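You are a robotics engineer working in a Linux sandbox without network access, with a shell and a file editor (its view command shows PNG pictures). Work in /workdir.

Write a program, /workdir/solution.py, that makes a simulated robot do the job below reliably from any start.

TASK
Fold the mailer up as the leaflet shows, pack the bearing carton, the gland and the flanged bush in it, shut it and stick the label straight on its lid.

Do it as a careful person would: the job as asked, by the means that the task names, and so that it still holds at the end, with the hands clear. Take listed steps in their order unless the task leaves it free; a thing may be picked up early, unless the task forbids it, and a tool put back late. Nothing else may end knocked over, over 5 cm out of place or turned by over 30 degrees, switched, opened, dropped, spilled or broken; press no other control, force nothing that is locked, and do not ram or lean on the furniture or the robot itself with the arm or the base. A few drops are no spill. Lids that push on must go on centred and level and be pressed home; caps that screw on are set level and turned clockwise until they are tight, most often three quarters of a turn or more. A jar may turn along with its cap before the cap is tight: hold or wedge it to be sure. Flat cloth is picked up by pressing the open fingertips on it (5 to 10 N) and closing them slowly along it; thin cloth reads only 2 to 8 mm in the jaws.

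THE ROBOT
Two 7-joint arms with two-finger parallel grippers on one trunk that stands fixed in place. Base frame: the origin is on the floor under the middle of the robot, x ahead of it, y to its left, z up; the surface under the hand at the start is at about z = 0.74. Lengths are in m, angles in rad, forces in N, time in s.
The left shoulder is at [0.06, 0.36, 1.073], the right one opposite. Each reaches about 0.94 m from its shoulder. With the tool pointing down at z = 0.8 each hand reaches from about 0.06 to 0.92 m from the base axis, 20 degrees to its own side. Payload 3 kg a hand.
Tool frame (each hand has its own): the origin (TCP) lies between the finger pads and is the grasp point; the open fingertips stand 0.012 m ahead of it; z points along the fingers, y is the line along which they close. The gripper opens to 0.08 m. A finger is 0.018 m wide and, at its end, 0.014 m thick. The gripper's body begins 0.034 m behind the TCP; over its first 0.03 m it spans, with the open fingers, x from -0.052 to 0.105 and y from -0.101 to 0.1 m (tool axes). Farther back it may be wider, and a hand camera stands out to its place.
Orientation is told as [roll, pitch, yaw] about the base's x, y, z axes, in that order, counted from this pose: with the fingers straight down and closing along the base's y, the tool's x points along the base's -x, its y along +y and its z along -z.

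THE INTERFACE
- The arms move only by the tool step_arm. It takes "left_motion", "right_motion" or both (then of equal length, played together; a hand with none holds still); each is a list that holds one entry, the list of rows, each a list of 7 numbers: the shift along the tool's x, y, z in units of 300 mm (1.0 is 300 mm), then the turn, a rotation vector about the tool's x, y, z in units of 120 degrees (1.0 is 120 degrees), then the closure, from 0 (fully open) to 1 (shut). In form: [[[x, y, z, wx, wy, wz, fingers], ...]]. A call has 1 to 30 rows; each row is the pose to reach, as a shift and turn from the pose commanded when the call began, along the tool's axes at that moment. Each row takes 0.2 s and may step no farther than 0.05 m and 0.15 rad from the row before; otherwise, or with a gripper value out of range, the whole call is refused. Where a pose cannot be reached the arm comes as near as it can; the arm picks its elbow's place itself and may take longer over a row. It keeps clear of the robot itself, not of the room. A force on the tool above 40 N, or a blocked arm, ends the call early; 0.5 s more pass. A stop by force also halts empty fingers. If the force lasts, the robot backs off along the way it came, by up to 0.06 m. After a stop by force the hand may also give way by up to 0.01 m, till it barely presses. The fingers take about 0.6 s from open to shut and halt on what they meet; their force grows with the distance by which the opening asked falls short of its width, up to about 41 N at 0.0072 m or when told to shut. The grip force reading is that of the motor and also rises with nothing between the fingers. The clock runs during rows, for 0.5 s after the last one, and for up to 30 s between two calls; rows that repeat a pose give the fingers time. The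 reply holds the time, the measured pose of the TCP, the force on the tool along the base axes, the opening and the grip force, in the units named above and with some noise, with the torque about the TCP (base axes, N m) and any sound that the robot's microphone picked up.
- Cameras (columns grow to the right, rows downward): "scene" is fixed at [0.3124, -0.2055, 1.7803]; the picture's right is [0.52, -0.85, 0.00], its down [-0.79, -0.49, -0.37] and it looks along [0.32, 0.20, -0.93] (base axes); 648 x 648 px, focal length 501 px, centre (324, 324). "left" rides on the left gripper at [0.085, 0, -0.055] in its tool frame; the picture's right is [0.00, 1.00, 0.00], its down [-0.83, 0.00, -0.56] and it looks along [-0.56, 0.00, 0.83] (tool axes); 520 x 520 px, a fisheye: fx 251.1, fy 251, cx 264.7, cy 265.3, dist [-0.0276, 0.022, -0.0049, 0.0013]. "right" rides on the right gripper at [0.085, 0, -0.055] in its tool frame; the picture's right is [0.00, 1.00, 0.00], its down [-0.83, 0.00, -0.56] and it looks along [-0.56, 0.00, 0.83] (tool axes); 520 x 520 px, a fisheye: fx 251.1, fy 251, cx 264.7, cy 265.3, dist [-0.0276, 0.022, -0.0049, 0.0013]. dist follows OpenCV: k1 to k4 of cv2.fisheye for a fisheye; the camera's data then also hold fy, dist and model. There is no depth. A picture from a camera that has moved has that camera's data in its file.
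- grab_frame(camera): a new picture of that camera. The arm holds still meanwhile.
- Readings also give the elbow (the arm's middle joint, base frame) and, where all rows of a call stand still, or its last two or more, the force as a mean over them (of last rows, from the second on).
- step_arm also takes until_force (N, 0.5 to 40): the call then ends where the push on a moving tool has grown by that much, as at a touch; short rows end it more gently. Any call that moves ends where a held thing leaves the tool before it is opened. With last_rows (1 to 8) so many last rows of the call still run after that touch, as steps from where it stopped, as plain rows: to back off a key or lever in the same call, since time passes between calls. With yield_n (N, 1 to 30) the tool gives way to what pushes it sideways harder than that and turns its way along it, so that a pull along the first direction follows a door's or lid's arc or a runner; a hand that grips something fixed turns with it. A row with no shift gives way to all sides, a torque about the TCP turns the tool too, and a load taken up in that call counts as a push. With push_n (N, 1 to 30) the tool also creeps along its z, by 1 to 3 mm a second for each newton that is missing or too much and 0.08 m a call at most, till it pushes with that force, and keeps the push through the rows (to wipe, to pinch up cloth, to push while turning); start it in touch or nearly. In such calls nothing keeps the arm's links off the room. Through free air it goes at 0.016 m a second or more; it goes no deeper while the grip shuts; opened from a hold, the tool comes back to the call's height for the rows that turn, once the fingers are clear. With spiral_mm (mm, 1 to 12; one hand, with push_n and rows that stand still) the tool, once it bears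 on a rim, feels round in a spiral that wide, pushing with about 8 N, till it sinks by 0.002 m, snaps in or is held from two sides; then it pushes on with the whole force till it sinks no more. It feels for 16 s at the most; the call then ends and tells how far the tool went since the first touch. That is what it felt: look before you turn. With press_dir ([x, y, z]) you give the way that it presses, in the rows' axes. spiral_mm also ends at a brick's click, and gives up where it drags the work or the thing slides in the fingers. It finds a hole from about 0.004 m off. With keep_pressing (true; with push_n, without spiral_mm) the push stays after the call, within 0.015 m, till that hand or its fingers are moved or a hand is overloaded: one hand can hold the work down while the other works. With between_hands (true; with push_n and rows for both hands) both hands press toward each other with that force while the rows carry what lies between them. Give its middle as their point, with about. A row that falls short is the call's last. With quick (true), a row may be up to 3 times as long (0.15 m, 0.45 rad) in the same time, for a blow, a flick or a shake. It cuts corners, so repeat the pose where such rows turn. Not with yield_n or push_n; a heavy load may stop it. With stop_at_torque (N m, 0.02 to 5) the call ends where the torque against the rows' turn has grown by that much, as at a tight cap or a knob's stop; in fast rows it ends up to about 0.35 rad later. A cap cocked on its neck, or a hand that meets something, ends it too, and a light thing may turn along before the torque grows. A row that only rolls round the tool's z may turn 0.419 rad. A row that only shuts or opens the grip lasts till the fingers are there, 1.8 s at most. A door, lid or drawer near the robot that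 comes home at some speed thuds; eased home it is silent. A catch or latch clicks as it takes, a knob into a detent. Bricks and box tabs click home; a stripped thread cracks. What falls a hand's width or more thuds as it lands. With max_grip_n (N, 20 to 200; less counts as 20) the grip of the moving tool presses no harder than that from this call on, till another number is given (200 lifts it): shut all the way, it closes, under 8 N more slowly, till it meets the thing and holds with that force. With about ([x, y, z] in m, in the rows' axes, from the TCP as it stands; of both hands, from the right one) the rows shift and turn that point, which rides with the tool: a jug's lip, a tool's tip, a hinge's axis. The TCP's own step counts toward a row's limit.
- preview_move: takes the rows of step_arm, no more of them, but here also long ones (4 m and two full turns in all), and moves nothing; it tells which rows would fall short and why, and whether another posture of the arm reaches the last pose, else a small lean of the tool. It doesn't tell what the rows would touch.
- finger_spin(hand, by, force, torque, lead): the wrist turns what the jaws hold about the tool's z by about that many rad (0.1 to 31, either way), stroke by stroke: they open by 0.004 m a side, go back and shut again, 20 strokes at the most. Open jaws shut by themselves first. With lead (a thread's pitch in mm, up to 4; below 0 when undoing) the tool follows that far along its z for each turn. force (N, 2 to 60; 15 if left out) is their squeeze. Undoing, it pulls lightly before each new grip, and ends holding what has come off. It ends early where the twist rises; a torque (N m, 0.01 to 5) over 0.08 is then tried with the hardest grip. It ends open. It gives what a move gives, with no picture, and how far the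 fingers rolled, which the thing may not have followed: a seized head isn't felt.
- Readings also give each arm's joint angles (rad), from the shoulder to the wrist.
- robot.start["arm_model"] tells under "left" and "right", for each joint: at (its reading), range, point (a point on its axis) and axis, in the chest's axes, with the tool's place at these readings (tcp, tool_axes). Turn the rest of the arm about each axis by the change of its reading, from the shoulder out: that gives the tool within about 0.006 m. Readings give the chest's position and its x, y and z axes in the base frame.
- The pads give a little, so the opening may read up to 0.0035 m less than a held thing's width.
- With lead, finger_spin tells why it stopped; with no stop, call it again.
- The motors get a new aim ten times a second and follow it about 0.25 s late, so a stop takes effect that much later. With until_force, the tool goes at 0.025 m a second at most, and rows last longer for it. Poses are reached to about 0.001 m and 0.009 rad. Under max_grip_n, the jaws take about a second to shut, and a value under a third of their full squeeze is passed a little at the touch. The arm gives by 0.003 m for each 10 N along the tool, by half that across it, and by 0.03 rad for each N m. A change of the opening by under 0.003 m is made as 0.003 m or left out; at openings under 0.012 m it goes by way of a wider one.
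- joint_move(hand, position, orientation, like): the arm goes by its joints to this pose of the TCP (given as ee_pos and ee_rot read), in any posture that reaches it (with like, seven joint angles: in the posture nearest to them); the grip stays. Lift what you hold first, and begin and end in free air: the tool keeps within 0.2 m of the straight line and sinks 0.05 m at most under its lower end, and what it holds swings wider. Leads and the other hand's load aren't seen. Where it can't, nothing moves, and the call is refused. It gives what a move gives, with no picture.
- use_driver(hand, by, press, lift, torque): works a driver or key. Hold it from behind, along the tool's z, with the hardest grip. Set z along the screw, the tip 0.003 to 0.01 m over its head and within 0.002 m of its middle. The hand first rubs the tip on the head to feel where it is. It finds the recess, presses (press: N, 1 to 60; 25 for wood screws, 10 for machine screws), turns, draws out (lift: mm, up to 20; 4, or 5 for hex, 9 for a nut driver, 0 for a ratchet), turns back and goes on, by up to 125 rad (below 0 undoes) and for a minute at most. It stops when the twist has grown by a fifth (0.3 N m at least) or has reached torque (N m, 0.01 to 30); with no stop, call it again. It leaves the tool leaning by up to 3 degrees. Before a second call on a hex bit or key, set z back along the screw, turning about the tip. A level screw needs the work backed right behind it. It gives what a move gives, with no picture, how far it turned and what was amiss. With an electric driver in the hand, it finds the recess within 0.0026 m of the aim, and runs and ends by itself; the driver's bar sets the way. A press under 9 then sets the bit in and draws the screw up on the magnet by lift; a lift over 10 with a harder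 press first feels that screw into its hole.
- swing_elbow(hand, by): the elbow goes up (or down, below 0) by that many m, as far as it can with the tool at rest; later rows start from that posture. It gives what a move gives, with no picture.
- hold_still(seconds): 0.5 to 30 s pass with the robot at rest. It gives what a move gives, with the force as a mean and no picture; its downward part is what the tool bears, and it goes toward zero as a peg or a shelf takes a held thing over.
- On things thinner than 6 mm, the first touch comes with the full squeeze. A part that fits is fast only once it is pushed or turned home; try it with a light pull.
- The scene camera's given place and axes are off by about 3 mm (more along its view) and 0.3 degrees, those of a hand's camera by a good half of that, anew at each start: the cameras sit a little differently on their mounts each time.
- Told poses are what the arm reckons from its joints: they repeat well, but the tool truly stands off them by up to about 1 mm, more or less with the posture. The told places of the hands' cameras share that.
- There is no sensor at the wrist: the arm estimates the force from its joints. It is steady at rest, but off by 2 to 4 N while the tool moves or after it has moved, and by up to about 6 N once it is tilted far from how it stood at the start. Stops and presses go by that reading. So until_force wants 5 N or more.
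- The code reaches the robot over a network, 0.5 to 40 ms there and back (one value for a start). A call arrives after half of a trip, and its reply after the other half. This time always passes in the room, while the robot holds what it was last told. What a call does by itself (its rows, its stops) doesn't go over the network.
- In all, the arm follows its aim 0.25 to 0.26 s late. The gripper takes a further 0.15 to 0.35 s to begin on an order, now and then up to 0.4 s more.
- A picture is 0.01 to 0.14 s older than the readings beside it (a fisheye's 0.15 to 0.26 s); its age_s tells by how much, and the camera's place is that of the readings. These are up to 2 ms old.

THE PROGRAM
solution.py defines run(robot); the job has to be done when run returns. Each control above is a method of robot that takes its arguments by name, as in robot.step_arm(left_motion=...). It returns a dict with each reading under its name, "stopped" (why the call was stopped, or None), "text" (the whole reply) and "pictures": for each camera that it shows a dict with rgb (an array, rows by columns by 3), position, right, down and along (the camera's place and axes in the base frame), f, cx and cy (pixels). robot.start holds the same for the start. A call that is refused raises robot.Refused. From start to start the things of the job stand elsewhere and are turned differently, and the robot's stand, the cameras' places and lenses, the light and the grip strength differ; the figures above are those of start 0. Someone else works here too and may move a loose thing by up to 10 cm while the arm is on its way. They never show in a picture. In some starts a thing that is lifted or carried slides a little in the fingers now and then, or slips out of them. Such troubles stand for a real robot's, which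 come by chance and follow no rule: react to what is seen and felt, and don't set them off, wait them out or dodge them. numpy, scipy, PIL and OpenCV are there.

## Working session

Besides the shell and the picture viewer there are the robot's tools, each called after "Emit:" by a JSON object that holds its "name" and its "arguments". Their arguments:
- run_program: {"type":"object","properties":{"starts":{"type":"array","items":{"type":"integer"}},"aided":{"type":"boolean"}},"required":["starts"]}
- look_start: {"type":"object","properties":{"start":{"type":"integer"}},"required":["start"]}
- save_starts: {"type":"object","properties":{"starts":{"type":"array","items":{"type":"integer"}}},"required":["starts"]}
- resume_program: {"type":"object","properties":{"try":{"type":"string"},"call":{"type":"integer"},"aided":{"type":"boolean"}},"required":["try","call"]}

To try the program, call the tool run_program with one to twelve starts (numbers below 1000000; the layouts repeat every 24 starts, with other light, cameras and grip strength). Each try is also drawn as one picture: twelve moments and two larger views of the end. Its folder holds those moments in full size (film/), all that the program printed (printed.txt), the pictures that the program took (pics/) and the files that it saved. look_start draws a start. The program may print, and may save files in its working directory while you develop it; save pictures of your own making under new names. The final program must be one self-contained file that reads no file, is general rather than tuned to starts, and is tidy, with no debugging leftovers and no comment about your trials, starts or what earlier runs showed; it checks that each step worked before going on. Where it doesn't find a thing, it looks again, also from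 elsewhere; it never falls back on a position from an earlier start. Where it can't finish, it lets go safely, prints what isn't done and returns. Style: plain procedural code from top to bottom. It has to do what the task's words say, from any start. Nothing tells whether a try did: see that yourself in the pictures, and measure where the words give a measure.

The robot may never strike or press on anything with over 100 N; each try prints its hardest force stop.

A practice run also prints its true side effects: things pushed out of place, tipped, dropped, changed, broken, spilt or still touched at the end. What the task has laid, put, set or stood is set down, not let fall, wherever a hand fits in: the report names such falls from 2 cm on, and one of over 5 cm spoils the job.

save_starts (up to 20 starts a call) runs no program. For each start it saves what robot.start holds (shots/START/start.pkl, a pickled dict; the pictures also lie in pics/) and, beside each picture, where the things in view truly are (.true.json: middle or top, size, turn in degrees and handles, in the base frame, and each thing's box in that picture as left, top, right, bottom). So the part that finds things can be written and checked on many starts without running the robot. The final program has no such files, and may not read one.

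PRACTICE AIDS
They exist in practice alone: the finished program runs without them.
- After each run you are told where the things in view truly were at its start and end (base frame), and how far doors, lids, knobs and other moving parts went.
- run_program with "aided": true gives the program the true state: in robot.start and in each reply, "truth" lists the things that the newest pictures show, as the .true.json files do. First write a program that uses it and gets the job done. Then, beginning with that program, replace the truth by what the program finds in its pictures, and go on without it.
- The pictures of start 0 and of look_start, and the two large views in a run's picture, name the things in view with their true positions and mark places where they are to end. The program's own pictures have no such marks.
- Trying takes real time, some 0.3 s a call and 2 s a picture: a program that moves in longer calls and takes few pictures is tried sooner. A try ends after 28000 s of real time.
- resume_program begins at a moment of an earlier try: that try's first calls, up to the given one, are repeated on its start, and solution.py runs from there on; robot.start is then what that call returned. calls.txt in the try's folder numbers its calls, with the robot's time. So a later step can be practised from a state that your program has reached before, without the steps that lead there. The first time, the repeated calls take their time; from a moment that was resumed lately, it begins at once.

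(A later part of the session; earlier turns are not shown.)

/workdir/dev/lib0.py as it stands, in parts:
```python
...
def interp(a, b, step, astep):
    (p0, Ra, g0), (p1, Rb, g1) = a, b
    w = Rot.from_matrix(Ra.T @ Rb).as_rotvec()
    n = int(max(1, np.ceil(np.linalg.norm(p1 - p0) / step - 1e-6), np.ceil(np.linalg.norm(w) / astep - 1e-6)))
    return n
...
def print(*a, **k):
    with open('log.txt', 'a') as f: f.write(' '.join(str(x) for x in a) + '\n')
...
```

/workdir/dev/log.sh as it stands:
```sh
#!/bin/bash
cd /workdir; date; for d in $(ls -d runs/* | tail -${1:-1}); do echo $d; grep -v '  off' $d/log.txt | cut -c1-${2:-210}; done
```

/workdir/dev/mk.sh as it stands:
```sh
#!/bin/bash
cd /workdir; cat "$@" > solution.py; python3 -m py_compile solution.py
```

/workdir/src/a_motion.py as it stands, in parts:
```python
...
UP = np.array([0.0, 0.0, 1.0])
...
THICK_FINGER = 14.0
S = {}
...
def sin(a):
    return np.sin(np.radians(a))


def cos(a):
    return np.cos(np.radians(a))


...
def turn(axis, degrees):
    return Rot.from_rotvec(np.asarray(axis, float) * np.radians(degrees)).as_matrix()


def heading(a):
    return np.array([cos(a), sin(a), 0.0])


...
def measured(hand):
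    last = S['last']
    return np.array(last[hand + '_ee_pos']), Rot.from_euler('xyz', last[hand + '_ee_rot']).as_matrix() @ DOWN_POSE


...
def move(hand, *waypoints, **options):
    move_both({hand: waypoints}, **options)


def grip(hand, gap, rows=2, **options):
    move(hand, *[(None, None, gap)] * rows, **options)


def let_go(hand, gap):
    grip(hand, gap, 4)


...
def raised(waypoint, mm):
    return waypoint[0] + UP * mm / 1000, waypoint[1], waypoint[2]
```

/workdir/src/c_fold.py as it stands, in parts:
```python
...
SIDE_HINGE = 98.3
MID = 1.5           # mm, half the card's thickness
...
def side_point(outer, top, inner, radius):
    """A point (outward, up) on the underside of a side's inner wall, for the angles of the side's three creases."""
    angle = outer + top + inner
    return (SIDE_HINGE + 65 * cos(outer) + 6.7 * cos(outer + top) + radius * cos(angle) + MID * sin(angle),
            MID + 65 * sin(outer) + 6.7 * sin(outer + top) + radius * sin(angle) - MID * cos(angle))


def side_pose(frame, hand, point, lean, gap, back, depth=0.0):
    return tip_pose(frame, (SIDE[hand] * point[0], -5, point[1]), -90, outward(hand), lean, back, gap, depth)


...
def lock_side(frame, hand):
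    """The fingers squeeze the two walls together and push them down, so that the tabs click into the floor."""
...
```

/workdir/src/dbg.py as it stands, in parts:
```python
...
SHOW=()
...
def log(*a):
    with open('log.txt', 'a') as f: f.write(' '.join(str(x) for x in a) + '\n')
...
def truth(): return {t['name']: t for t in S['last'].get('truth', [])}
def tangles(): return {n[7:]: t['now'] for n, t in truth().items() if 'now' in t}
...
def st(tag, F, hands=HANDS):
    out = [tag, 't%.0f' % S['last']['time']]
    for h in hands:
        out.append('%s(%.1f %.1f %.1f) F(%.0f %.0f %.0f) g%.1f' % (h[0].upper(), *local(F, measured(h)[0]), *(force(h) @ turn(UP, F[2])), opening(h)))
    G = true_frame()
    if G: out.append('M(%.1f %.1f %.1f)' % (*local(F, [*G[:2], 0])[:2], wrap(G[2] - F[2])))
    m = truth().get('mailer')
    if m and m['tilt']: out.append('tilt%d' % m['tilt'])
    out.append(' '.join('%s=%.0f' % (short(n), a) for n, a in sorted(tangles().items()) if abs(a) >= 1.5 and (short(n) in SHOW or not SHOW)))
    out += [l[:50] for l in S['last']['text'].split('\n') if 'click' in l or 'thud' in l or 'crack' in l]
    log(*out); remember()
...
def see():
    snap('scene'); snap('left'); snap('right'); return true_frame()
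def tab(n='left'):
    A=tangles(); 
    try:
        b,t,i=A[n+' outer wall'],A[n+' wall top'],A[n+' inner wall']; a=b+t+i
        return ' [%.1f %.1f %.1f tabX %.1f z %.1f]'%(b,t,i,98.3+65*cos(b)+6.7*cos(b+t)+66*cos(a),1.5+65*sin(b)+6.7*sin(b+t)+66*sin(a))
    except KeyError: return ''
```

Emit:
{"name": "resume_program", "arguments": {"try": "067_start4", "call": 144, "aided": true}}

```text
start 4: the program ran to its end; ended at 236 s after 31 calls; force stops 0; side effects: sp box front is still touched; sp box right back ear is still touched; picture: runs/069_start4/film.png
truly, at the start (base frame, m): mailer middle [0.451, -0.084, 0.741], turned -91.0 degrees; bearing carton middle [0.571, 0.138, 0.748], turned 106.0 degrees; mailer inside top [0.455, -0.084, 0.743], turned -91.0 degrees; gland middle [0.397, 0.25, 0.748], turned 152.0 degrees; flanged bush middle [0.311, 0.153, 0.749], turned 173.0 degrees; label middle [0.534, -0.365, 0.815], turned -95.0 degrees; mailer right inner wall middle [0.447, -0.286, 0.741], turned to 0.0 degrees (shut 90.0, open 0.0); mailer right wall top middle [0.447, -0.25, 0.741], turned to 0.0 degrees (shut 90.0, open 0.0); label feeder middle [0.576, -0.369, 0.777], turned -95.0 degrees; mailer right outer wall middle [0.448, -0.215, 0.741], turned to -0.0 degrees (shut 90.0, open 0.0); mailer right back ear middle [0.539, -0.207, 0.741], turned to 0.0 degrees (shut 90.0, open 0.0); mailer left lid wing middle [0.636, 0.023, 0.741], turned to 0.0 degrees (shut 90.0, open 0.0); mailer left back ear middle [0.544, 0.036, 0.741], turned to 0.0 degrees (shut 90.0, open 0.0); mailer left inner wall middle [0.456, 0.118, 0.741], turned to 0.0 degrees (shut 90.0, open 0.0); mailer right front ear middle [0.358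, -0.203, 0.741], turned to -0.0 degrees (shut 90.0, open 0.0); mailer left wall top middle [0.455, 0.083, 0.741], turned to 0.0 degrees (shut 90.0, open 0.0)
truly, at the end (base frame, m): mailer middle [0.453, 0.065, 0.743], turned -90.0 degrees; bearing carton middle [0.61, 0.299, 0.748], turned 106.0 degrees; mailer inside top [0.457, 0.065, 0.744], turned -90.0 degrees; gland middle [0.409, 0.42, 0.748], turned 152.0 degrees; flanged bush middle [0.529, 0.38, 0.749], turned 173.0 degrees; label middle [0.534, -0.365, 0.815], turned -95.0 degrees; mailer right front ear middle [0.421, -0.03, 0.774], turned to 88.1 degrees (shut 90.0, open 0.0); mailer left inner wall middle [0.455, 0.175, 0.814], turned to 63.7 degrees (shut 90.0, open 0.0); mailer left wall top middle [0.455, 0.204, 0.797], turned to 39.7 degrees (shut 90.0, open 0.0); mailer front wall middle [0.395, 0.065, 0.776], turned to 89.9 degrees (shut 90.0, open 0.0); mailer left front ear middle [0.422, 0.161, 0.774], turned to 87.7 degrees (shut 90.0, open 0.0); mailer right outer wall middle [0.453, -0.066, 0.743], turned to 0.5 degrees (shut 90.0, open 0.0); mailer left outer wall middle [0.454, 0.184, 0.768], turned to 51.6 degrees (shut 90.0, open 0.0); mailer left back ear middle [0.502, 0.162, 0.781], turned to 86.0 degrees (shut 90.0, open 0.0); mailer right back ear middle [0.501, -0.031, 0.781], turned to 88.9 degrees (shut 90.0, open 0.0); mailer right wall top middle [0.452, -0.102, 0.743], turned to 0.4 degrees (shut 90.0, open 0.0)
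truly, parts that move: mailer right inner wall turns from 90 (shut) to 0 (open) degrees: 0 at the start, 0 to 0 on the way, 0 at the end; mailer right wall top turns from 90 (shut) to 0 (open) degrees: 0 at the start, 0 to 0.4 on the way, 0.4 at the end; mailer right outer wall turns from 90 (shut) to 0 (open) degrees: -0 at the start, -0 to 0.7 on the way, 0.5 at the end; mailer right back ear turns from 90 (shut) to 0 (open) degrees: 0 at the start, 0 to 90.1 on the way, 88.9 at the end; mailer left lid wing turns from 90 (shut) to 0 (open) degrees: 0 at the start, 0 to 0.9 on the way, 0.9 at the end; mailer left back ear turns from 90 (shut) to 0 (open) degrees: 0 at the start, 0 to 90.1 on the way, 86 at the end; mailer left inner wall turns from 90 (shut) to 0 (open) degrees: 0 at the start, 0 to 114.2 on the way, 63.7 at the end; mailer right front ear turns from 90 (shut) to 0 (open) degrees: -0 at the start, -0 to 88.1 on the way, 88.1 at the end
```

```bash
cd /workdir && dev/log.sh 1 250
```

```text
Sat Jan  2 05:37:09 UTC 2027
runs/069_start4
start [90.2 66.5 9.9 tabX 27.7 z 84.4] tilt -3.02 fw 92.3 bw 0.0 t209 L(-97.8 -4.6 81.1) F(-5 -1 4) g39.8 R(76.1 -57.8 35.3) F(5 2 10) g2.7 M(0.0 0.0 0.0) lbe=90 lfe=90
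93 [90.2 66.6 10.0 tabX 27.7 z 84.2] tilt -2.37 fw 92.3 bw 0.0 t210 L(-97.8 -4.6 81.0) F(-5 -0 3) g40.0 R(76.1 -57.7 35.3) F(5 -1 13) g2.7 M(-0.0 0.0 0.0) lbe=90 lfe=90
92 [90.2 66.7 10.0 tabX 27.6 z 84.1] tilt -1.72 fw 92.3 bw 0.0 t211 L(-97.8 -4.6 81.0) F(-6 -1 4) g39.8 R(76.1 -57.7 35.3) F(1 1 12) g2.7 M(0.0 0.0 0.0) lbe=90 lfe=90
91.2 [90.2 66.6 10.1 tabX 27.6 z 84.1] tilt -1.16 fw 91.6 bw 0.0 t212 L(-97.8 -4.5 81.0) F(-5 -1 4) g39.8 R(76.1 -58.1 35.3) F(2 5 12) g2.7 M(0.0 -0.0 -0.0) lbe=90 lfe=90
a180 [90.0 68.5 19.1 tabX 26.1 z 71.7] tilt -1.04 fw 91.4 bw 0.0 t213 L(-91.3 -4.1 78.8) F(-6 -2 6) g29.3 R(76.2 -58.3 35.3) F(3 4 14) g2.7 M(0.0 0.0 -0.0) lbe=90 lfe=90
a190 [89.9 69.0 31.0 tabX 27.1 z 57.6] tilt -1.04 fw 91.3 bw 0.0 t214 L(-89.2 -4.2 75.3) F(-4 -0 8) g27.5 R(76.2 -58.3 35.3) F(2 4 15) g2.7 M(0.1 0.0 -0.0) lbe=90 lfe=90
a200 [89.9 69.4 38.5 tabX 29.3 z 48.7] tilt -1.04 fw 91.3 bw 0.0 t215 L(-89.4 -4.1 73.1) F(-4 -0 9) g27.0 R(76.2 -58.3 35.2) F(1 5 12) g2.7 M(0.1 0.0 -0.0) lbe=90 lfe=90
a215 [90.0 71.8 54.7 tabX 38.9 z 29.3] tilt -0.94 fw 90.9 bw 0.0 t216 L(-87.1 -4.7 63.7) F(-0 -2 6) g30.2 R(76.0 -58.4 35.0) F(1 2 14) g2.7 M(0.0 0.1 0.0) lbe=90 lfe=90
94.5 [90.1 72.7 54.4 tabX 39.2 z 28.6] tilt -1.96 fw 91.1 bw 0.0 t218 L(-87.2 -4.0 63.4) F(-1 -1 5) g30.5 R(75.7 -56.9 36.1) F(3 -4 11) g2.7 M(-0.1 1.1 -0.0) lbe=90 lfe=90
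a240 [90.1 76.7 72.7 tabX 58.2 z 11.2] tilt -2.05 fw 90.8 bw 83.0 t220 L(-86.0 -4.7 43.2) F(-3 -2 4) g31.2 R(75.2 -56.2 36.1) F(1 -2 12) g2.7 M(-0.7 2.3 -0.2) tilt1 lbe=90 lfe=90
a255 [90.3 75.9 88.3 tabX 73.8 z 4.5] tilt -2.17 fw 90.7 bw 0.0 t221 L(-90.4 -5.2 39.4) F(-1 0 1) g21.0 R(75.3 -56.0 36.1) F(2 -1 11) g2.7 M(-0.5 2.6 -0.2) tilt1 lbe=90 lfe=90
g17 [89.3 75.2 96.1 tabX 81.9 z 3.2] t222 L(-93.4 -4.4 39.8) F(1 -0 2) g17.3 R(75.2 -55.7 36.1) F(2 -0 8) g2.7 M(-0.5 3.0 -0.4) tilt1 lbe=89 lfe=90
STOP stopped in row 3 (left hand): the held thing left the tool; the commanded pose is now the  [] [[1.018, 0.382, -0.435, 2.555, 0.44, 0.288, 0.173], [0.333, 0.468, 0.391, 2.48, -0.112, 0.136, -0.775]]
g12 [90.4 67.4 112.5 tabX 92.0 z 3.0] t225 L(-95.6 -5.1 40.6) F(-3 0 5) g9.5 R(75.5 -55.4 35.5) F(3 1 -2) g2.7 M(-0.0 3.0 -0.1) lbe=90 lfe=90
squeezed [90.4 69.0 111.0 tabX 92.0 z 2.9] t226 L(-95.6 -4.7 39.7) F(-3 -2 4) g10.0 R(75.6 -55.5 35.6) F(4 2 -2) g2.7 M(0.2 2.9 -0.2) lbe=90 lfe=90
down 4 [90.4 69.1 110.9 tabX 92.0 z 2.8] t227 L(-95.6 -4.9 39.4) F(-2 -5 15) g10.0 R(76.0 -56.0 35.2) F(3 4 -4) g2.7 M(0.1 2.8 -0.2) lbe=90 lfe=90
down 7 [90.4 69.4 110.6 tabX 92.0 z 2.8] t228 L(-95.5 -4.8 39.3) F(-4 -7 24) g10.0 R(76.0 -55.9 35.2) F(3 4 -4) g2.7 M(0.2 2.9 -0.2) lbe=90 lfe=90
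down 10 [90.4 70.1 109.9 tabX 92.0 z 2.7] t229 L(-95.2 -4.4 37.3) F(-4 -6 27) g10.0 R(76.0 -55.9 35.2) F(3 4 -4) g2.7 M(0.1 2.9 -0.2) lbe=90 lfe=90
down 13 [90.4 71.0 109.1 tabX 92.1 z 2.6] t230 L(-95.4 -4.2 35.9) F(-4 -7 31) g10.0 R(76.0 -55.9 35.2) F(3 4 -4) g2.7 M(0.2 2.9 -0.2) lbe=90 lfe=90
open [89.1 64.5 99.7 tabX 74.4 z 6.3] t233 L(-95.7 -5.1 36.8) F(0 -1 4) g36.0 R(75.3 -55.5 36.1) F(-1 1 -0) g2.7 M(-0.5 2.9 -0.1) lbe=89 lfe=90
off t234 L(-94.8 -5.0 116.1) F(-1 -1 1) g36.0 R(75.7 -55.5 37.1) F(1 0 1) g2.7 M(0.1 3.3 -0.2) tilt1 lbe=86 lfe=88
end [51.6 39.7 63.7 tabX 78.7 z 87.0] tilt -1.32 fw 89.9 bw 0.0 t236 L(-94.4 -8.6 116.3) F(-1 0 1) g36.0 R(76.1 -58.5 37.1) F(2 -1 1) g2.7 M(0.0 0.0 0.0) tilt1 lbe=86 lfe=88
```

```bash
cd /workdir && python3 - <<'EOF'
import pickle
pic,last=pickle.load(open('runs/068_start4/trouble.pkl','rb'))
for t in last['truth']:
    if 'back ear' in t['name'] or t['name']=='mailer': print(t)
EOF
```

```text
{'name': 'mailer', 'centre': [0.452, 0.064, 0.742], 'size': [0.196, 0.118, 0.003], 'yaw': -90.0, 'tilt': 0, 'foot_top_z': [0.74, 0.743]}
{'name': 'mailer left back ear', 'centre': [0.489, 0.159, 0.775], 'handles': [[0.468, 0.159, 0.774]], 'moves': 'turns', 'axis': [0.11, 0.0, 0.99], 'pivot': [0.515, 0.159, 0.775], 'now': 89.5, 'shut_open': [90.0, 0.0]}
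{'name': 'mailer right back ear', 'centre': [0.488, -0.031, 0.776], 'handles': [[0.467, -0.031, 0.774]], 'moves': 'turns', 'axis': [-0.11, 0.0, -0.99], 'pivot': [0.515, -0.031, 0.775], 'now': 89.3, 'shut_open': [90.0, 0.0]}
```

```bash
cd /workdir && cat >> src/dbg.py <<'EOF'
def tilt_of(F,h):
    R=turn(UP,F[2]).T@measured(h)[1]
    return -np.degrees(np.arctan2(R[1,2],-R[2,2]))
def walls(F):
    A=tangles(); T=truth(); bw=A.get('back wall')
    if bw is None:
        for n in ('left','right'):
            e=T.get('mailer %s back ear'%n)
            if e: a=np.array(e['axis'])*np.sign(e['axis'][2])@turn(UP,F[2]); bw=np.degrees(np.arctan2(a[2],a[1]))
    return ' fw %.1f bw %.1f'%(A.get('front wall',0),bw or 0)
EOF
cat > src/t1.py <<'EOF'
def main():
    global SHOW; SHOW=('lbe','lfe')
    hand='left'; holder='right'
    F=see()
    def s(tag): st(tag+tab(hand)+' tilt %.2f'%tilt_of(F,holder)+walls(F),F)
    def rolling(angle):
        top = min(angle - 100, 95) if angle < 215 else np.interp(angle, (215, 255), (95, 78))
        lean = np.interp(angle, (185, 255), (15, 0))
        point = side_point(90, top, angle - 90 - top, np.interp(angle, (110, 140, 205, 240), (40, 18, 18, 42)))
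        gap = 40 if angle < 175 else (SIDE_HINGE + 2 - point[0]) / cos(lean)
        return side_pose(F, hand, point, lean, gap, gap / 2 + (THICK_FINGER if angle < 180 - lean else 0))
    base=S['aim'][holder]
    def shift(dy,dz=0): move(holder, *[(base[0]+heading(F[2]+90)*dy/1000+UP*dz/1000,None,None)]*2, step=2, swing=1.5); s('dy %.1f %.1f'%(dy,dz))
    s('start')
    for dy in (-1.5,-3,-4.5): shift(dy)
    shift(-4.5,-2); shift(-6,-2)
    F=see()
    for angles in ((180,), (190,), (200,), (215,)):
        move(hand, *[rolling(angle) for angle in angles], step=6); s('a%d' % angles[-1])
    for angles in ((230, 240), (250, 255)):
        move(hand, *[rolling(angle) for angle in angles], step=6); s('a%d' % angles[-1])
    lock_side(F,hand); F=see(); s('end')
EOF
dev/mk.sh src/a_motion.py src/b_carry.py src/c_fold.py src/dbg.py src/t1.py
```

```text
(no output)
```

Emit:
{"name": "resume_program", "arguments": {"try": "067_start4", "call": 144, "aided": true}}

```text
start 4: the program ran to its end; ended at 239 s after 38 calls; force stops 0; side effects: sp box front is still touched; sp box right back ear is still touched; picture: runs/070_start4/film.png
truly, at the start (base frame, m): mailer middle [0.451, -0.084, 0.741], turned -91.0 degrees; bearing carton middle [0.571, 0.138, 0.748], turned 106.0 degrees; mailer inside top [0.455, -0.084, 0.743], turned -91.0 degrees; gland middle [0.397, 0.25, 0.748], turned 152.0 degrees; flanged bush middle [0.311, 0.153, 0.749], turned 173.0 degrees; label middle [0.534, -0.365, 0.815], turned -95.0 degrees; mailer right inner wall middle [0.447, -0.286, 0.741], turned to 0.0 degrees (shut 90.0, open 0.0); mailer right wall top middle [0.447, -0.25, 0.741], turned to 0.0 degrees (shut 90.0, open 0.0); label feeder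 middle [0.576, -0.369, 0.777], turned -95.0 degrees; mailer right outer wall middle [0.448, -0.215, 0.741], turned to -0.0 degrees (shut 90.0, open 0.0); mailer right back ear middle [0.539, -0.207, 0.741], turned to 0.0 degrees (shut 90.0, open 0.0); mailer left lid wing middle [0.636, 0.023, 0.741], turned to 0.0 degrees (shut 90.0, open 0.0); mailer left back ear middle [0.544, 0.036, 0.741], turned to 0.0 degrees (shut 90.0, open 0.0); mailer left inner wall middle [0.456, 0.118, 0.741], turned to 0.0 degrees (shut 90.0, open 0.0); mailer right front ear middle [0.358, -0.203, 0.741], turned to -0.0 degrees (shut 90.0, open 0.0); mailer left wall top middle [0.455, 0.083, 0.741], turned to 0.0 degrees (shut 90.0, open 0.0)
truly, at the end (base frame, m): mailer middle [0.447, 0.066, 0.742], turned -90.0 degrees; bearing carton middle [0.61, 0.299, 0.748], turned 106.0 degrees; mailer inside top [0.451, 0.066, 0.744], turned -90.0 degrees; gland middle [0.409, 0.42, 0.748], turned 152.0 degrees; flanged bush middle [0.529, 0.38, 0.749], turned 173.0 degrees; label middle [0.534, -0.365, 0.815], turned -95.0 degrees; mailer right front ear middle [0.414, -0.03, 0.774], turned to 88.1 degrees (shut 90.0, open 0.0); mailer left inner wall middle [0.448, 0.175, 0.813], turned to 65.7 degrees (shut 90.0, open 0.0); mailer left wall top middle [0.448, 0.205, 0.797], turned to 39.1 degrees (shut 90.0, open 0.0); mailer front wall middle [0.388, 0.066, 0.776], turned to 90.2 degrees (shut 90.0, open 0.0); mailer right outer wall middle [0.446, -0.065, 0.743], turned to 0.5 degrees (shut 90.0, open 0.0); mailer left front ear middle [0.415, 0.162, 0.774], turned to 87.7 degrees (shut 90.0, open 0.0); mailer left back ear middle [0.494, 0.162, 0.781], turned to 86.0 degrees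 (shut 90.0, open 0.0); mailer left outer wall middle [0.448, 0.184, 0.768], turned to 51.5 degrees (shut 90.0, open 0.0); mailer right back ear middle [0.493, -0.03, 0.781], turned to 89.2 degrees (shut 90.0, open 0.0); mailer left lid wing middle [0.555, 0.176, 0.855], turned to 0.9 degrees (shut 90.0, open 0.0)
truly, parts that move: mailer right inner wall turns from 90 (shut) to 0 (open) degrees: 0 at the start, 0 to 0 on the way, 0 at the end; mailer right wall top turns from 90 (shut) to 0 (open) degrees: 0 at the start, 0 to 0.4 on the way, 0.4 at the end; mailer right outer wall turns from 90 (shut) to 0 (open) degrees: -0 at the start, -0 to 0.7 on the way, 0.5 at the end; mailer right back ear turns from 90 (shut) to 0 (open) degrees: 0 at the start, 0 to 90.8 on the way, 89.2 at the end; mailer left lid wing turns from 90 (shut) to 0 (open) degrees: 0 at the start, 0 to 0.9 on the way, 0.9 at the end; mailer left back ear turns from 90 (shut) to 0 (open) degrees: 0 at the start, 0 to 90 on the way, 86 at the end; mailer left inner wall turns from 90 (shut) to 0 (open) degrees: 0 at the start, 0 to 111.8 on the way, 65.7 at the end; mailer right front ear turns from 90 (shut) to 0 (open) degrees: -0 at the start, -0 to 88.1 on the way, 88.1 at the end
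```

```bash
cd /workdir && dev/log.sh 1 250
```

```text
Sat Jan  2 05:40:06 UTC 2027
runs/070_start4
start [90.2 66.5 9.9 tabX 27.7 z 84.4] tilt 3.02 fw 92.3 bw 90.0 t209 L(-97.8 -4.6 81.1) F(-5 -1 4) g39.8 R(76.1 -57.8 35.3) F(5 2 9) g2.7 M(0.0 0.0 0.0) lbe=90 lfe=90
dy -1.5 0.0 [90.2 66.6 9.9 tabX 27.7 z 84.3] tilt 3.02 fw 92.3 bw 90.0 t210 L(-97.8 -4.6 81.0) F(-5 -1 4) g39.8 R(76.2 -57.8 35.3) F(3 5 9) g2.7 M(-0.0 0.0 0.0) lbe=90 lfe=90
dy -3.0 0.0 [90.2 66.8 10.1 tabX 27.6 z 83.9] tilt 2.87 fw 92.2 bw 89.4 t211 L(-97.5 -5.1 80.9) F(-4 -2 3) g40.0 R(76.2 -59.5 35.3) F(1 6 8) g2.7 M(0.2 -1.3 -0.3) lbe=90 lfe=90
dy -4.5 0.0 [90.2 66.9 10.1 tabX 27.5 z 83.7] tilt 2.85 fw 92.2 bw 88.9 t212 L(-97.5 -4.9 80.8) F(-4 -3 2) g40.0 R(76.0 -59.8 35.3) F(3 7 9) g2.7 M(0.3 -1.4 -0.4) lbe=90 lfe=90
dy -4.5 -2.0 [90.2 67.0 10.1 tabX 27.5 z 83.6] tilt 2.85 fw 92.2 bw 88.9 t213 L(-97.5 -4.9 80.8) F(-4 -2 2) g40.0 R(76.0 -59.8 35.3) F(5 6 14) g2.7 M(0.3 -1.5 -0.4) lbe=90 lfe=90
dy -6.0 -2.0 [90.1 67.1 10.1 tabX 27.6 z 83.6] tilt 2.85 fw 92.1 bw 88.9 t214 L(-97.5 -4.9 80.7) F(-4 -3 3) g40.0 R(75.7 -60.0 35.1) F(2 10 12) g2.7 M(0.3 -1.6 -0.4) lbe=90 lfe=90
a180 [89.9 69.8 17.3 tabX 26.2 z 72.3] tilt 2.81 fw 92.0 bw 88.9 t217 L(-90.6 -4.0 78.9) F(-6 -2 6) g29.5 R(75.8 -58.9 35.2) F(6 5 16) g2.7 M(0.2 -0.9 -0.0) lbe=90 lfe=90
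a190 [89.7 70.9 24.6 tabX 26.6 z 62.7] tilt 2.81 fw 91.6 bw 88.9 t218 L(-89.8 -4.3 76.7) F(-4 -3 12) g27.5 R(75.8 -59.4 35.2) F(3 4 14) g2.7 M(0.1 -1.2 -0.1) lbe=90 lfe=90
a200 [89.7 71.0 33.6 tabX 28.4 z 52.4] tilt 2.82 fw 91.4 bw 88.9 t218 L(-89.7 -4.2 74.2) F(-5 0 12) g27.2 R(75.8 -59.6 35.1) F(2 4 14) g2.7 M(0.1 -1.2 -0.2) lbe=90 lfe=90
a215 [89.6 71.3 53.2 tabX 37.8 z 31.7] tilt 2.71 fw 91.3 bw 88.9 t220 L(-86.9 -4.6 64.5) F(-5 -1 6) g30.7 R(75.9 -59.9 35.0) F(3 3 15) g2.7 M(0.2 -1.5 -0.1) lbe=90 lfe=90
a240 [88.9 74.9 74.5 tabX 58.4 z 12.2] tilt 2.71 fw 91.3 bw 88.6 t222 L(-85.4 -5.2 43.0) F(-1 -1 4) g31.5 R(75.8 -60.4 35.2) F(1 4 13) g2.7 M(-0.1 -1.9 -0.0) lbe=90 lfe=90
a255 [88.9 74.9 90.8 tabX 75.6 z 4.7] tilt 2.67 fw 91.3 bw 88.3 t223 L(-91.1 -5.0 40.2) F(-4 -1 1) g20.0 R(75.8 -60.7 35.1) F(5 0 15) g2.7 M(-0.1 -2.7 0.1) lbe=89 lfe=90
g17 [89.2 73.7 96.9 tabX 81.1 z 3.5] t224 L(-93.3 -4.8 39.8) F(1 -0 2) g17.7 R(75.2 -60.5 35.0) F(1 2 9) g2.7 M(-0.7 -2.3 -0.1) lbe=90 lfe=90
STOP stopped in row 3 (left hand): the held thing left the tool; the commanded pose is now the  [] [[1.058, 0.391, -0.469, 2.555, 0.408, 0.297, 0.208], [0.346, 0.459, 0.391, 2.491, -0.105, 0.136, -0.768]]
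STOP stopped in row 1 (left hand): the held thing left the tool; the commanded pose is now the  [] [[1.058, 0.391, -0.468, 2.555, 0.408, 0.297, 0.208], [0.346, 0.461, 0.391, 2.491, -0.106, 0.134, -0.766]]
g12 [89.9 69.2 108.9 tabX 89.9 z 2.9] t227 L(-95.8 -5.3 40.2) F(1 -0 0) g11.8 R(75.3 -60.2 36.0) F(1 2 1) g2.7 M(-1.1 -2.5 0.2) lbe=90 lfe=90
squeezed [90.0 68.5 111.5 tabX 92.1 z 3.0] t229 L(-96.3 -5.0 40.6) F(-1 1 1) g9.7 R(75.5 -60.1 36.0) F(3 2 0) g2.7 M(-0.6 -2.3 0.2) lbe=90 lfe=90
down 4 [90.1 68.2 111.8 tabX 92.1 z 3.0] t230 L(-96.2 -4.8 39.7) F(-5 -4 11) g9.7 R(75.6 -60.0 35.4) F(4 1 -2) g2.7 M(-0.5 -2.1 0.2) lbe=90 lfe=90
down 7 [90.1 68.2 111.8 tabX 92.1 z 3.0] t231 L(-96.2 -4.8 39.6) F(-7 -6 19) g9.7 R(75.7 -60.0 35.6) F(4 2 -2) g2.7 M(-0.4 -1.7 0.2) lbe=90 lfe=90
down 10 [90.1 68.1 111.8 tabX 92.0 z 3.0] t232 L(-96.0 -4.2 37.9) F(-7 -4 24) g9.7 R(75.8 -60.0 35.6) F(4 2 -3) g2.7 M(-0.3 -1.8 0.1) lbe=90 lfe=90
down 13 [90.4 69.0 111.0 tabX 92.0 z 2.9] t233 L(-95.6 -3.9 35.9) F(-7 -4 26) g10.0 R(75.8 -60.1 35.8) F(6 2 -2) g2.7 M(-0.1 -1.8 0.1) lbe=90 lfe=90
open [89.1 62.6 99.5 tabX 72.2 z 7.2] t236 L(-95.5 -5.1 37.8) F(-0 -1 1) g36.0 R(74.9 -59.8 36.4) F(1 2 0) g2.7 M(-1.5 -2.3 0.4) tilt1 lbe=89 lfe=90
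off t236 L(-95.7 -5.5 117.2) F(-1 -0 1) g35.7 R(75.3 -60.0 36.9) F(2 -0 1) g2.7 M(-1.0 -1.8 0.2) tilt1 lbe=86 lfe=88
end [51.5 39.1 65.7 tabX 78.3 z 85.6] tilt 1.49 fw 90.2 bw 67.0 t239 L(-95.1 -3.0 117.3) F(-0 -1 1) g35.7 R(75.9 -58.5 36.9) F(2 3 3) g2.7 M(0.0 0.0 0.0) tilt1 lbe=86 lfe=88
```

```bash
cd /workdir && cat > dev/log.sh <<'EOF'
#!/bin/bash
cd /workdir; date; for d in $(ls -d runs/* | tail -${1:-1}); do echo $d; python3 - $d ${2:-210} <<'PY'
import sys,re,os
d=sys.argv[1]; w=int(sys.argv[2])
calls=[(float(l.split()[1]),int(l.split()[0])) for l in open(d+'/calls.txt') if l[:1].isdigit() and 'grab' not in l]
if os.path.exists(d+'/log.txt'):
  for l in open(d+'/log.txt'):
    m=re.search(r' t(\d+\.?\d*) ',l)
    if m and calls:
        t=float(m[1]); c=min(calls,key=lambda c:(abs(c[0]-t),-c[1]))[1]; l=l.replace(m[0],' #%d '%c)
    print(l.rstrip()[:w])
PY
done
EOF
sed -i "s/'t%.0f' % S\['last'\]\['time'\]/'t%.1f' % S['last']['time']/" src/dbg.py; dev/log.sh 1 60 | sed -n 12,18p; grep -n ' 22[2-5]\.' runs/070_start4/calls.txt
```

```text
a215 [89.6 71.3 53.2 tabX 37.8 z 31.7] tilt 2.71 fw 91.3 bw 
a240 [88.9 74.9 74.5 tabX 58.4 z 12.2] tilt 2.71 fw 91.3 bw 
a255 [88.9 74.9 90.8 tabX 75.6 z 4.7] tilt 2.67 fw 91.3 bw 8
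g17 [89.2 73.7 96.9 tabX 81.1 z 3.5] #166 L(-93.3 -4.8 39.8)
STOP stopped in row 3 (left hand): the held thing left the t
STOP stopped in row 1 (left hand): the held thing left the t
g12 [89.9 69.2 108.9 tabX 89.9 z 2.9] #168 L(-95.8 -5.3 40.2
165:165 223.2 s step_arm
166:166 224.3 s step_arm
```

```bash
cd /workdir && cat > src/t1.py <<'EOF'
def main():
    global SHOW; SHOW=('lbe','lfe')
    hand='left'; holder='right'
    F=see()
    def s(tag): st(tag+tab(hand)+' tilt %.2f'%tilt_of(F,holder)+walls(F),F)
    def squeezing(gap, z, lean=-4):
        return side_pose(F, hand, (SIDE_HINGE + MID - (68 - z) * sin(lean), z), lean, gap, -gap / 2)
    s('start')
    move(hand, squeezing(15, 28), squeezing(15, 28), step=2); s('g15')
    grip(hand, 0, 3, max_grip_n=20); s('squeezed')
    held = S['aim'][hand]
    for down in (4, 7, 10, 13):
        move(hand, *[raised(held, -down)] * 2, step=2); s('down %d' % down)
    move(hand, raised(held, -2))
    let_go(hand, 36); s('open')
    move(hand, raised(S['aim'][hand], 80)); F=see(); s('end')
EOF
dev/mk.sh src/a_motion.py src/b_carry.py src/c_fold.py src/dbg.py src/t1.py
```

```text
(no output)
```

Emit:
{"name": "resume_program", "arguments": {"try": "070_start4", "call": 165, "aided": true}}

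```text
start 4: the program ran to its end; ended at 240 s after 20 calls; force stops 0; side effects: sp box front is still touched; sp box right back ear is still touched; picture: runs/071_start4/film.png
truly, at the start (base frame, m): mailer middle [0.451, -0.084, 0.741], turned -91.0 degrees; bearing carton middle [0.571, 0.138, 0.748], turned 106.0 degrees; mailer inside top [0.455, -0.084, 0.743], turned -91.0 degrees; gland middle [0.397, 0.25, 0.748], turned 152.0 degrees; flanged bush middle [0.311, 0.153, 0.749], turned 173.0 degrees; label middle [0.534, -0.365, 0.815], turned -95.0 degrees; mailer right inner wall middle [0.447, -0.286, 0.741], turned to 0.0 degrees (shut 90.0, open 0.0); mailer right wall top middle [0.447, -0.25, 0.741], turned to 0.0 degrees (shut 90.0, open 0.0); label feeder middle [0.576, -0.369, 0.777], turned -95.0 degrees; mailer right outer wall middle [0.448, -0.215, 0.741], turned to -0.0 degrees (shut 90.0, open 0.0); mailer right back ear middle [0.539, -0.207, 0.741], turned to 0.0 degrees (shut 90.0, open 0.0); mailer left lid wing middle [0.636, 0.023, 0.741], turned to 0.0 degrees (shut 90.0, open 0.0); mailer left back ear middle [0.544, 0.036, 0.741], turned to 0.0 degrees (shut 90.0, open 0.0); mailer left inner wall middle [0.456, 0.118, 0.741], turned to 0.0 degrees (shut 90.0, open 0.0); mailer right front ear middle [0.358, -0.203, 0.741], turned to -0.0 degrees (shut 90.0, open 0.0); mailer left wall top middle [0.455, 0.083, 0.741], turned to 0.0 degrees (shut 90.0, open 0.0)
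truly, at the end (base frame, m): mailer middle [0.445, 0.065, 0.742], turned -90.0 degrees; bearing carton middle [0.61, 0.299, 0.748], turned 106.0 degrees; mailer inside top [0.449, 0.065, 0.744], turned -90.0 degrees; gland middle [0.409, 0.42, 0.748], turned 152.0 degrees; flanged bush middle [0.529, 0.38, 0.749], turned 173.0 degrees; label middle [0.534, -0.365, 0.815], turned -95.0 degrees; mailer right front ear middle [0.413, -0.031, 0.773], turned to 88.1 degrees (shut 90.0, open 0.0); mailer left inner wall middle [0.446, 0.174, 0.812], turned to 64.5 degrees (shut 90.0, open 0.0); mailer front wall middle [0.387, 0.065, 0.775], turned to 90.9 degrees (shut 90.0, open 0.0); mailer left wall top middle [0.446, 0.204, 0.797], turned to 40.9 degrees (shut 90.0, open 0.0); mailer right outer wall middle [0.445, -0.066, 0.742], turned to 0.5 degrees (shut 90.0, open 0.0); mailer left front ear middle [0.413, 0.161, 0.773], turned to 87.7 degrees (shut 90.0, open 0.0); mailer left back ear middle [0.487, 0.162, 0.779], turned to 86.5 degrees (shut 90.0, open 0.0); mailer left outer wall middle [0.446, 0.184, 0.768], turned to 51.7 degrees (shut 90.0, open 0.0); mailer left lid wing middle [0.537, 0.176, 0.86], turned to 0.9 degrees (shut 90.0, open 0.0); mailer right back ear middle [0.487, -0.03, 0.779], turned to 88.8 degrees (shut 90.0, open 0.0)
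truly, parts that move: mailer right inner wall turns from 90 (shut) to 0 (open) degrees: 0 at the start, 0 to 0.1 on the way, 0.1 at the end; mailer right wall top turns from 90 (shut) to 0 (open) degrees: 0 at the start, 0 to 0.4 on the way, 0.4 at the end; mailer right outer wall turns from 90 (shut) to 0 (open) degrees: -0 at the start, -0 to 0.7 on the way, 0.5 at the end; mailer right back ear turns from 90 (shut) to 0 (open) degrees: 0 at the start, 0 to 90.8 on the way, 88.8 at the end; mailer left lid wing turns from 90 (shut) to 0 (open) degrees: 0 at the start, 0 to 0.9 on the way, 0.9 at the end; mailer left back ear turns from 90 (shut) to 0 (open) degrees: 0 at the start, 0 to 89.8 on the way, 86.5 at the end; mailer left inner wall turns from 90 (shut) to 0 (open) degrees: 0 at the start, 0 to 111 on the way, 64.5 at the end; mailer right front ear turns from 90 (shut) to 0 (open) degrees: -0 at the start, -0 to 88.1 on the way, 88.1 at the end
```

```bash
cd /workdir && dev/log.sh 1 250
```

```text
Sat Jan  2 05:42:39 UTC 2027
runs/071_start4
start [88.9 74.7 91.1 tabX 75.7 z 4.7] tilt 2.63 fw 91.3 bw 88.3 #169 L(-91.1 -2.3 40.2) F(-4 -1 2) g20.0 R(75.9 -58.4 35.1) F(3 2 12) g2.7 M(0.0 0.0 0.0)
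STOP stopped in row 4 (left hand): the held thing left the tool; the commanded pose is now the  [] [[1.07, 0.394, -0.473, 2.555, 0.407, 0.297, 0.225], [0.347, 0.457, 0.387, 2.494, -0.106, 0.134, -0.766]]
g15 [89.9 71.2 107.8 tabX 90.8 z 2.7] tilt 1.90 fw 90.9 bw 82.8 #172 L(-94.0 -5.0 40.0) F(-2 -0 0) g14.7 R(75.5 -58.4 35.9) F(2 2 2) g2.7 M(-0.4 -0.0 0.1)
squeezed [90.4 69.0 111.0 tabX 92.0 z 2.9] tilt 1.88 fw 90.8 bw 82.8 #173 L(-95.3 -5.0 40.4) F(-6 -3 2) g9.5 R(76.1 -58.6 35.8) F(6 2 2) g2.7 M(0.2 0.1 0.0)
down 4 [90.4 69.1 110.9 tabX 92.0 z 2.8] tilt 1.60 fw 90.8 bw 82.8 #174 L(-95.0 -4.9 39.3) F(-9 -2 10) g9.5 R(76.6 -58.5 35.1) F(7 2 0) g2.7 M(0.4 0.1 0.0)
down 7 [90.4 69.3 110.7 tabX 92.0 z 2.8] tilt 1.48 fw 90.8 bw 82.8 #175 L(-95.0 -4.9 39.2) F(-8 -6 19) g9.5 R(76.5 -58.6 35.0) F(7 1 -1) g2.7 M(0.4 0.0 -0.0)
down 10 [90.4 69.8 110.3 tabX 92.1 z 2.8] tilt 1.48 fw 90.8 bw 82.8 #176 L(-94.9 -4.6 38.4) F(-9 -6 27) g9.5 R(76.5 -58.6 35.0) F(4 3 -4) g2.7 M(0.5 0.0 -0.0)
down 13 [90.4 70.3 109.7 tabX 92.0 z 2.7] tilt 1.48 fw 90.8 bw 82.8 #177 L(-94.9 -4.0 36.5) F(-9 -7 29) g9.5 R(76.6 -58.6 35.0) F(6 2 -3) g2.7 M(0.6 0.0 -0.0)
open [89.0 62.8 98.5 tabX 71.3 z 7.5] tilt 1.94 fw 91.0 bw 81.1 #179 L(-94.6 -6.0 37.9) F(-1 -1 3) g35.7 R(75.1 -58.6 35.9) F(0 4 2) g2.7 M(-1.3 -0.9 0.4)
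end [51.7 40.9 64.5 tabX 77.5 z 84.9] tilt 1.76 fw 90.9 bw 74.8 #184 L(-94.3 -3.8 117.5) F(-1 -0 -0) g35.5 R(76.0 -58.0 36.0) F(2 2 1) g2.7 M(0.0 0.0 0.0) tilt1 lbe=86 lfe=88
```

```bash
cd /workdir && python3 - <<'EOF'
s=open('src/t1.py').read()
s=s.replace("move(hand, squeezing(15, 28), squeezing(15, 28), step=2); s('g15')","g=S['aim'][hand][2]; p=squeezing(10, 28); move(hand, (p[0],p[1],g), (p[0],p[1],g), step=2); s('centred')")
open('src/t1.py','w').write(s)
EOF
dev/mk.sh src/a_motion.py src/b_carry.py src/c_fold.py src/dbg.py src/t1.py
```

```text
(no output)
```

Emit:
{"name": "resume_program", "arguments": {"try": "070_start4", "call": 165, "aided": true}}

```text
start 4: the program ran to its end; ended at 239 s after 19 calls; force stops 0; side effects: sp box front is still touched; sp box right back ear is still touched; picture: runs/072_start4/film.png
truly, at the start (base frame, m): mailer middle [0.451, -0.084, 0.741], turned -91.0 degrees; bearing carton middle [0.571, 0.138, 0.748], turned 106.0 degrees; mailer inside top [0.455, -0.084, 0.743], turned -91.0 degrees; gland middle [0.397, 0.25, 0.748], turned 152.0 degrees; flanged bush middle [0.311, 0.153, 0.749], turned 173.0 degrees; label middle [0.534, -0.365, 0.815], turned -95.0 degrees; mailer right inner wall middle [0.447, -0.286, 0.741], turned to 0.0 degrees (shut 90.0, open 0.0); mailer right wall top middle [0.447, -0.25, 0.741], turned to 0.0 degrees (shut 90.0, open 0.0); label feeder middle [0.576, -0.369, 0.777], turned -95.0 degrees; mailer right outer wall middle [0.448, -0.215, 0.741], turned to -0.0 degrees (shut 90.0, open 0.0); mailer right back ear middle [0.539, -0.207, 0.741], turned to 0.0 degrees (shut 90.0, open 0.0); mailer left lid wing middle [0.636, 0.023, 0.741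], turned to 0.0 degrees (shut 90.0, open 0.0); mailer left back ear middle [0.544, 0.036, 0.741], turned to 0.0 degrees (shut 90.0, open 0.0); mailer left inner wall middle [0.456, 0.118, 0.741], turned to 0.0 degrees (shut 90.0, open 0.0); mailer right front ear middle [0.358, -0.203, 0.741], turned to -0.0 degrees (shut 90.0, open 0.0); mailer left wall top middle [0.455, 0.083, 0.741], turned to 0.0 degrees (shut 90.0, open 0.0)
truly, at the end (base frame, m): mailer middle [0.445, 0.066, 0.742], turned -90.0 degrees; bearing carton middle [0.61, 0.299, 0.748], turned 106.0 degrees; mailer inside top [0.449, 0.066, 0.743], turned -90.0 degrees; gland middle [0.409, 0.42, 0.748], turned 152.0 degrees; flanged bush middle [0.529, 0.38, 0.749], turned 173.0 degrees; label middle [0.534, -0.365, 0.815], turned -95.0 degrees; mailer right front ear middle [0.413, -0.029, 0.772], turned to 88.1 degrees (shut 90.0, open 0.0); mailer left inner wall middle [0.445, 0.175, 0.81], turned to 65.8 degrees (shut 90.0, open 0.0); mailer left lid wing middle [0.509, 0.177, 0.865], turned to 0.9 degrees (shut 90.0, open 0.0); mailer front wall middle [0.387, 0.066, 0.774], turned to 91.6 degrees (shut 90.0, open 0.0); mailer left wall top middle [0.445, 0.205, 0.796], turned to 42.6 degrees (shut 90.0, open 0.0); mailer right outer wall middle [0.445, -0.065, 0.742], turned to 0.6 degrees (shut 90.0, open 0.0); mailer left front ear middle [0.414, 0.162, 0.772], turned to 88.1 degrees (shut 90.0, open 0.0); mailer left back ear middle [0.479, 0.162, 0.774], turned to 89.3 degrees (shut 90.0, open 0.0); mailer left outer wall middle [0.445, 0.185, 0.767], turned to 51.3 degrees (shut 90.0, open 0.0); mailer right back ear middle [0.479, -0.029, 0.774], turned to 89.8 degrees (shut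 90.0, open 0.0)
truly, parts that move: mailer right inner wall turns from 90 (shut) to 0 (open) degrees: 0 at the start, 0 to 0.1 on the way, 0.1 at the end; mailer right wall top turns from 90 (shut) to 0 (open) degrees: 0 at the start, 0 to 0.4 on the way, 0.4 at the end; mailer right outer wall turns from 90 (shut) to 0 (open) degrees: -0 at the start, -0 to 0.6 on the way, 0.6 at the end; mailer right back ear turns from 90 (shut) to 0 (open) degrees: 0 at the start, 0 to 90.6 on the way, 89.8 at the end; mailer left lid wing turns from 90 (shut) to 0 (open) degrees: 0 at the start, 0 to 0.9 on the way, 0.9 at the end; mailer left back ear turns from 90 (shut) to 0 (open) degrees: 0 at the start, 0 to 89.3 on the way, 89.3 at the end; mailer left inner wall turns from 90 (shut) to 0 (open) degrees: 0 at the start, 0 to 112.2 on the way, 65.8 at the end; mailer right front ear turns from 90 (shut) to 0 (open) degrees: -0 at the start, -0 to 88.1 on the way, 88.1 at the end
```

```bash
cd /workdir && dev/log.sh 1 250
```

```text
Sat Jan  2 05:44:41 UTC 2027
runs/072_start4
start [88.9 74.7 91.1 tabX 75.7 z 4.7] tilt 2.63 fw 91.3 bw 88.3 #169 L(-91.1 -2.3 40.2) F(-4 0 -1) g20.0 R(75.9 -58.4 35.1) F(5 0 15) g2.7 M(0.0 0.0 0.0)
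centred [89.2 73.7 97.3 tabX 81.6 z 3.4] tilt 2.52 fw 91.3 bw 87.7 #171 L(-95.3 -5.1 39.6) F(4 -0 2) g19.5 R(74.9 -58.7 34.9) F(5 -2 20) g2.7 M(-1.4 -1.1 0.5)
squeezed [90.1 68.1 111.9 tabX 92.1 z 3.0] tilt 2.46 fw 91.3 bw 87.7 #172 L(-97.7 -5.1 40.3) F(-2 -3 6) g9.7 R(74.6 -58.6 34.9) F(2 0 12) g2.7 M(-1.7 -1.1 0.5)
down 4 [90.1 68.0 112.0 tabX 92.1 z 3.0] tilt 2.44 fw 91.3 bw 87.7 #173 L(-97.6 -5.0 40.3) F(-5 -6 16) g9.7 R(74.7 -58.6 34.9) F(2 1 14) g2.7 M(-1.6 -1.0 0.5)
down 7 [90.1 67.9 112.0 tabX 92.0 z 3.0] tilt 2.46 fw 91.3 bw 87.7 #174 L(-97.6 -4.9 40.2) F(-7 -8 25) g9.7 R(74.7 -58.6 34.9) F(2 2 15) g2.7 M(-1.6 -1.0 0.5)
down 10 [90.1 67.9 112.1 tabX 92.1 z 3.0] tilt 2.46 fw 91.3 bw 87.7 #175 L(-97.4 -4.4 38.4) F(-10 -8 26) g9.7 R(74.7 -58.5 34.9) F(2 2 12) g2.7 M(-1.5 -1.0 0.5)
down 13 [90.1 68.0 112.0 tabX 92.1 z 3.0] tilt 2.46 fw 91.3 bw 87.7 #176 L(-97.3 -4.0 36.0) F(-9 -7 30) g9.7 R(74.7 -58.5 34.8) F(2 2 13) g2.7 M(-1.5 -1.0 0.5)
open [88.9 63.5 100.2 tabX 73.9 z 6.6] tilt 2.44 fw 91.3 bw 87.7 #178 L(-97.1 -5.3 37.7) F(-0 -0 1) g35.7 R(74.6 -58.6 34.8) F(1 0 13) g2.7 M(-1.7 -1.1 0.5)
end [51.3 42.6 65.8 tabX 76.6 z 81.8] tilt 2.38 fw 91.6 bw 87.7 #183 L(-94.7 -3.2 117.8) F(-0 -1 1) g35.7 R(75.9 -57.9 34.8) F(-0 2 10) g2.7 M(0.0 0.0 0.0) lbe=89 lfe=88
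```

```bash
cd /workdir && cat > src/t1.py <<'EOF'
def main():
    global SHOW; SHOW=('lbe','lfe')
    hand='left'; holder='right'
    F=see()
    def s(tag): st(tag+tab(hand)+' tilt %.2f'%tilt_of(F,holder)+walls(F),F)
    def squeezing(z, lean=-4):
        p=side_pose(F, hand, (SIDE_HINGE + MID - (68 - z) * sin(lean), z), lean, 10, -5)
        return p[0],p[1],None
    s('start')
    move(hand, squeezing(28), squeezing(28), step=2); s('centred')
    for z in (25,23,21):
        move(hand, squeezing(z), squeezing(z), step=2); s('z%d'%z)
    for g in (16.5,13):
        grip(hand,g,3); s('g%d'%g)
    grip(hand, 0, 3, max_grip_n=20); s('squeezed')
    for z in (18,15):
        move(hand, squeezing(z), squeezing(z), step=2); s('z%d'%z)
    grip(hand,13,3); s('g13')
    for z in (15,13):
        move(hand, squeezing(z), squeezing(z), step=2); s('z%d'%z)
    move(hand, squeezing(26),step=3)
    let_go(hand, 36); s('open')
    move(hand, raised(S['aim'][hand], 80)); F=see(); s('end')
EOF
dev/mk.sh src/a_motion.py src/b_carry.py src/c_fold.py src/dbg.py src/t1.py
```

```text
(no output)
```

Emit:
{"name": "resume_program", "arguments": {"try": "070_start4", "call": 165, "aided": true}}

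```text
start 4: the program ran to its end; ended at 247 s after 25 calls; force stops 0; side effects: sp box front is still touched; sp box right back ear is still touched; picture: runs/073_start4/film.png
truly, at the start (base frame, m): mailer middle [0.451, -0.084, 0.741], turned -91.0 degrees; bearing carton middle [0.571, 0.138, 0.748], turned 106.0 degrees; mailer inside top [0.455, -0.084, 0.743], turned -91.0 degrees; gland middle [0.397, 0.25, 0.748], turned 152.0 degrees; flanged bush middle [0.311, 0.153, 0.749], turned 173.0 degrees; label middle [0.534, -0.365, 0.815], turned -95.0 degrees; mailer right inner wall middle [0.447, -0.286, 0.741], turned to 0.0 degrees (shut 90.0, open 0.0); mailer right wall top middle [0.447, -0.25, 0.741], turned to 0.0 degrees (shut 90.0, open 0.0); label feeder middle [0.576, -0.369, 0.777], turned -95.0 degrees; mailer right outer wall middle [0.448, -0.215, 0.741], turned to -0.0 degrees (shut 90.0, open 0.0); mailer right back ear middle [0.539, -0.207, 0.741], turned to 0.0 degrees (shut 90.0, open 0.0); mailer left lid wing middle [0.636, 0.023, 0.741], turned to 0.0 degrees (shut 90.0, open 0.0); mailer left back ear middle [0.544, 0.036, 0.741], turned to 0.0 degrees (shut 90.0, open 0.0); mailer left inner wall middle [0.456, 0.118, 0.741], turned to 0.0 degrees (shut 90.0, open 0.0); mailer right front ear middle [0.358, -0.203, 0.741], turned to -0.0 degrees (shut 90.0, open 0.0); mailer left wall top middle [0.455, 0.083, 0.741], turned to 0.0 degrees (shut 90.0, open 0.0)
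truly, at the end (base frame, m): mailer middle [0.445, 0.067, 0.742], turned -90.0 degrees; bearing carton middle [0.61, 0.299, 0.748], turned 106.0 degrees; mailer inside top [0.449, 0.067, 0.743], turned -90.0 degrees; gland middle [0.409, 0.42, 0.748], turned 152.0 degrees; flanged bush middle [0.529, 0.38, 0.749], turned 173.0 degrees; label middle [0.534, -0.365, 0.815], turned -95.0 degrees; mailer right front ear middle [0.413, -0.029, 0.772], turned to 88.1 degrees (shut 90.0, open 0.0); mailer left inner wall middle [0.445, 0.175, 0.811], turned to 64.7 degrees (shut 90.0, open 0.0); mailer left lid wing middle [0.509, 0.178, 0.865], turned to 0.9 degrees (shut 90.0, open 0.0); mailer front wall middle [0.387, 0.067, 0.774], turned to 91.5 degrees (shut 90.0, open 0.0); mailer left wall top middle [0.445, 0.205, 0.796], turned to 42.7 degrees (shut 90.0, open 0.0); mailer right outer wall middle [0.445, -0.064, 0.742], turned to 0.5 degrees (shut 90.0, open 0.0); mailer left front ear middle [0.413, 0.162, 0.772], turned to 88.1 degrees (shut 90.0, open 0.0); mailer left back ear middle [0.479, 0.162, 0.774], turned to 89.3 degrees (shut 90.0, open 0.0); mailer left outer wall middle [0.445, 0.186, 0.767], turned to 51.2 degrees (shut 90.0, open 0.0); mailer right back ear middle [0.479, -0.028, 0.774], turned to 89.7 degrees (shut 90.0, open 0.0)
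truly, parts that move: mailer right inner wall turns from 90 (shut) to 0 (open) degrees: 0 at the start, 0 to 0.1 on the way, 0.1 at the end; mailer right wall top turns from 90 (shut) to 0 (open) degrees: 0 at the start, 0 to 0.4 on the way, 0.4 at the end; mailer right outer wall turns from 90 (shut) to 0 (open) degrees: -0 at the start, -0 to 0.6 on the way, 0.5 at the end; mailer right back ear turns from 90 (shut) to 0 (open) degrees: 0 at the start, 0 to 90.6 on the way, 89.7 at the end; mailer left lid wing turns from 90 (shut) to 0 (open) degrees: 0 at the start, 0 to 0.9 on the way, 0.9 at the end; mailer left back ear turns from 90 (shut) to 0 (open) degrees: 0 at the start, 0 to 89.3 on the way, 89.3 at the end; mailer left inner wall turns from 90 (shut) to 0 (open) degrees: 0 at the start, 0 to 110 on the way, 64.7 at the end; mailer right front ear turns from 90 (shut) to 0 (open) degrees: -0 at the start, -0 to 88.1 on the way, 88.1 at the end
```

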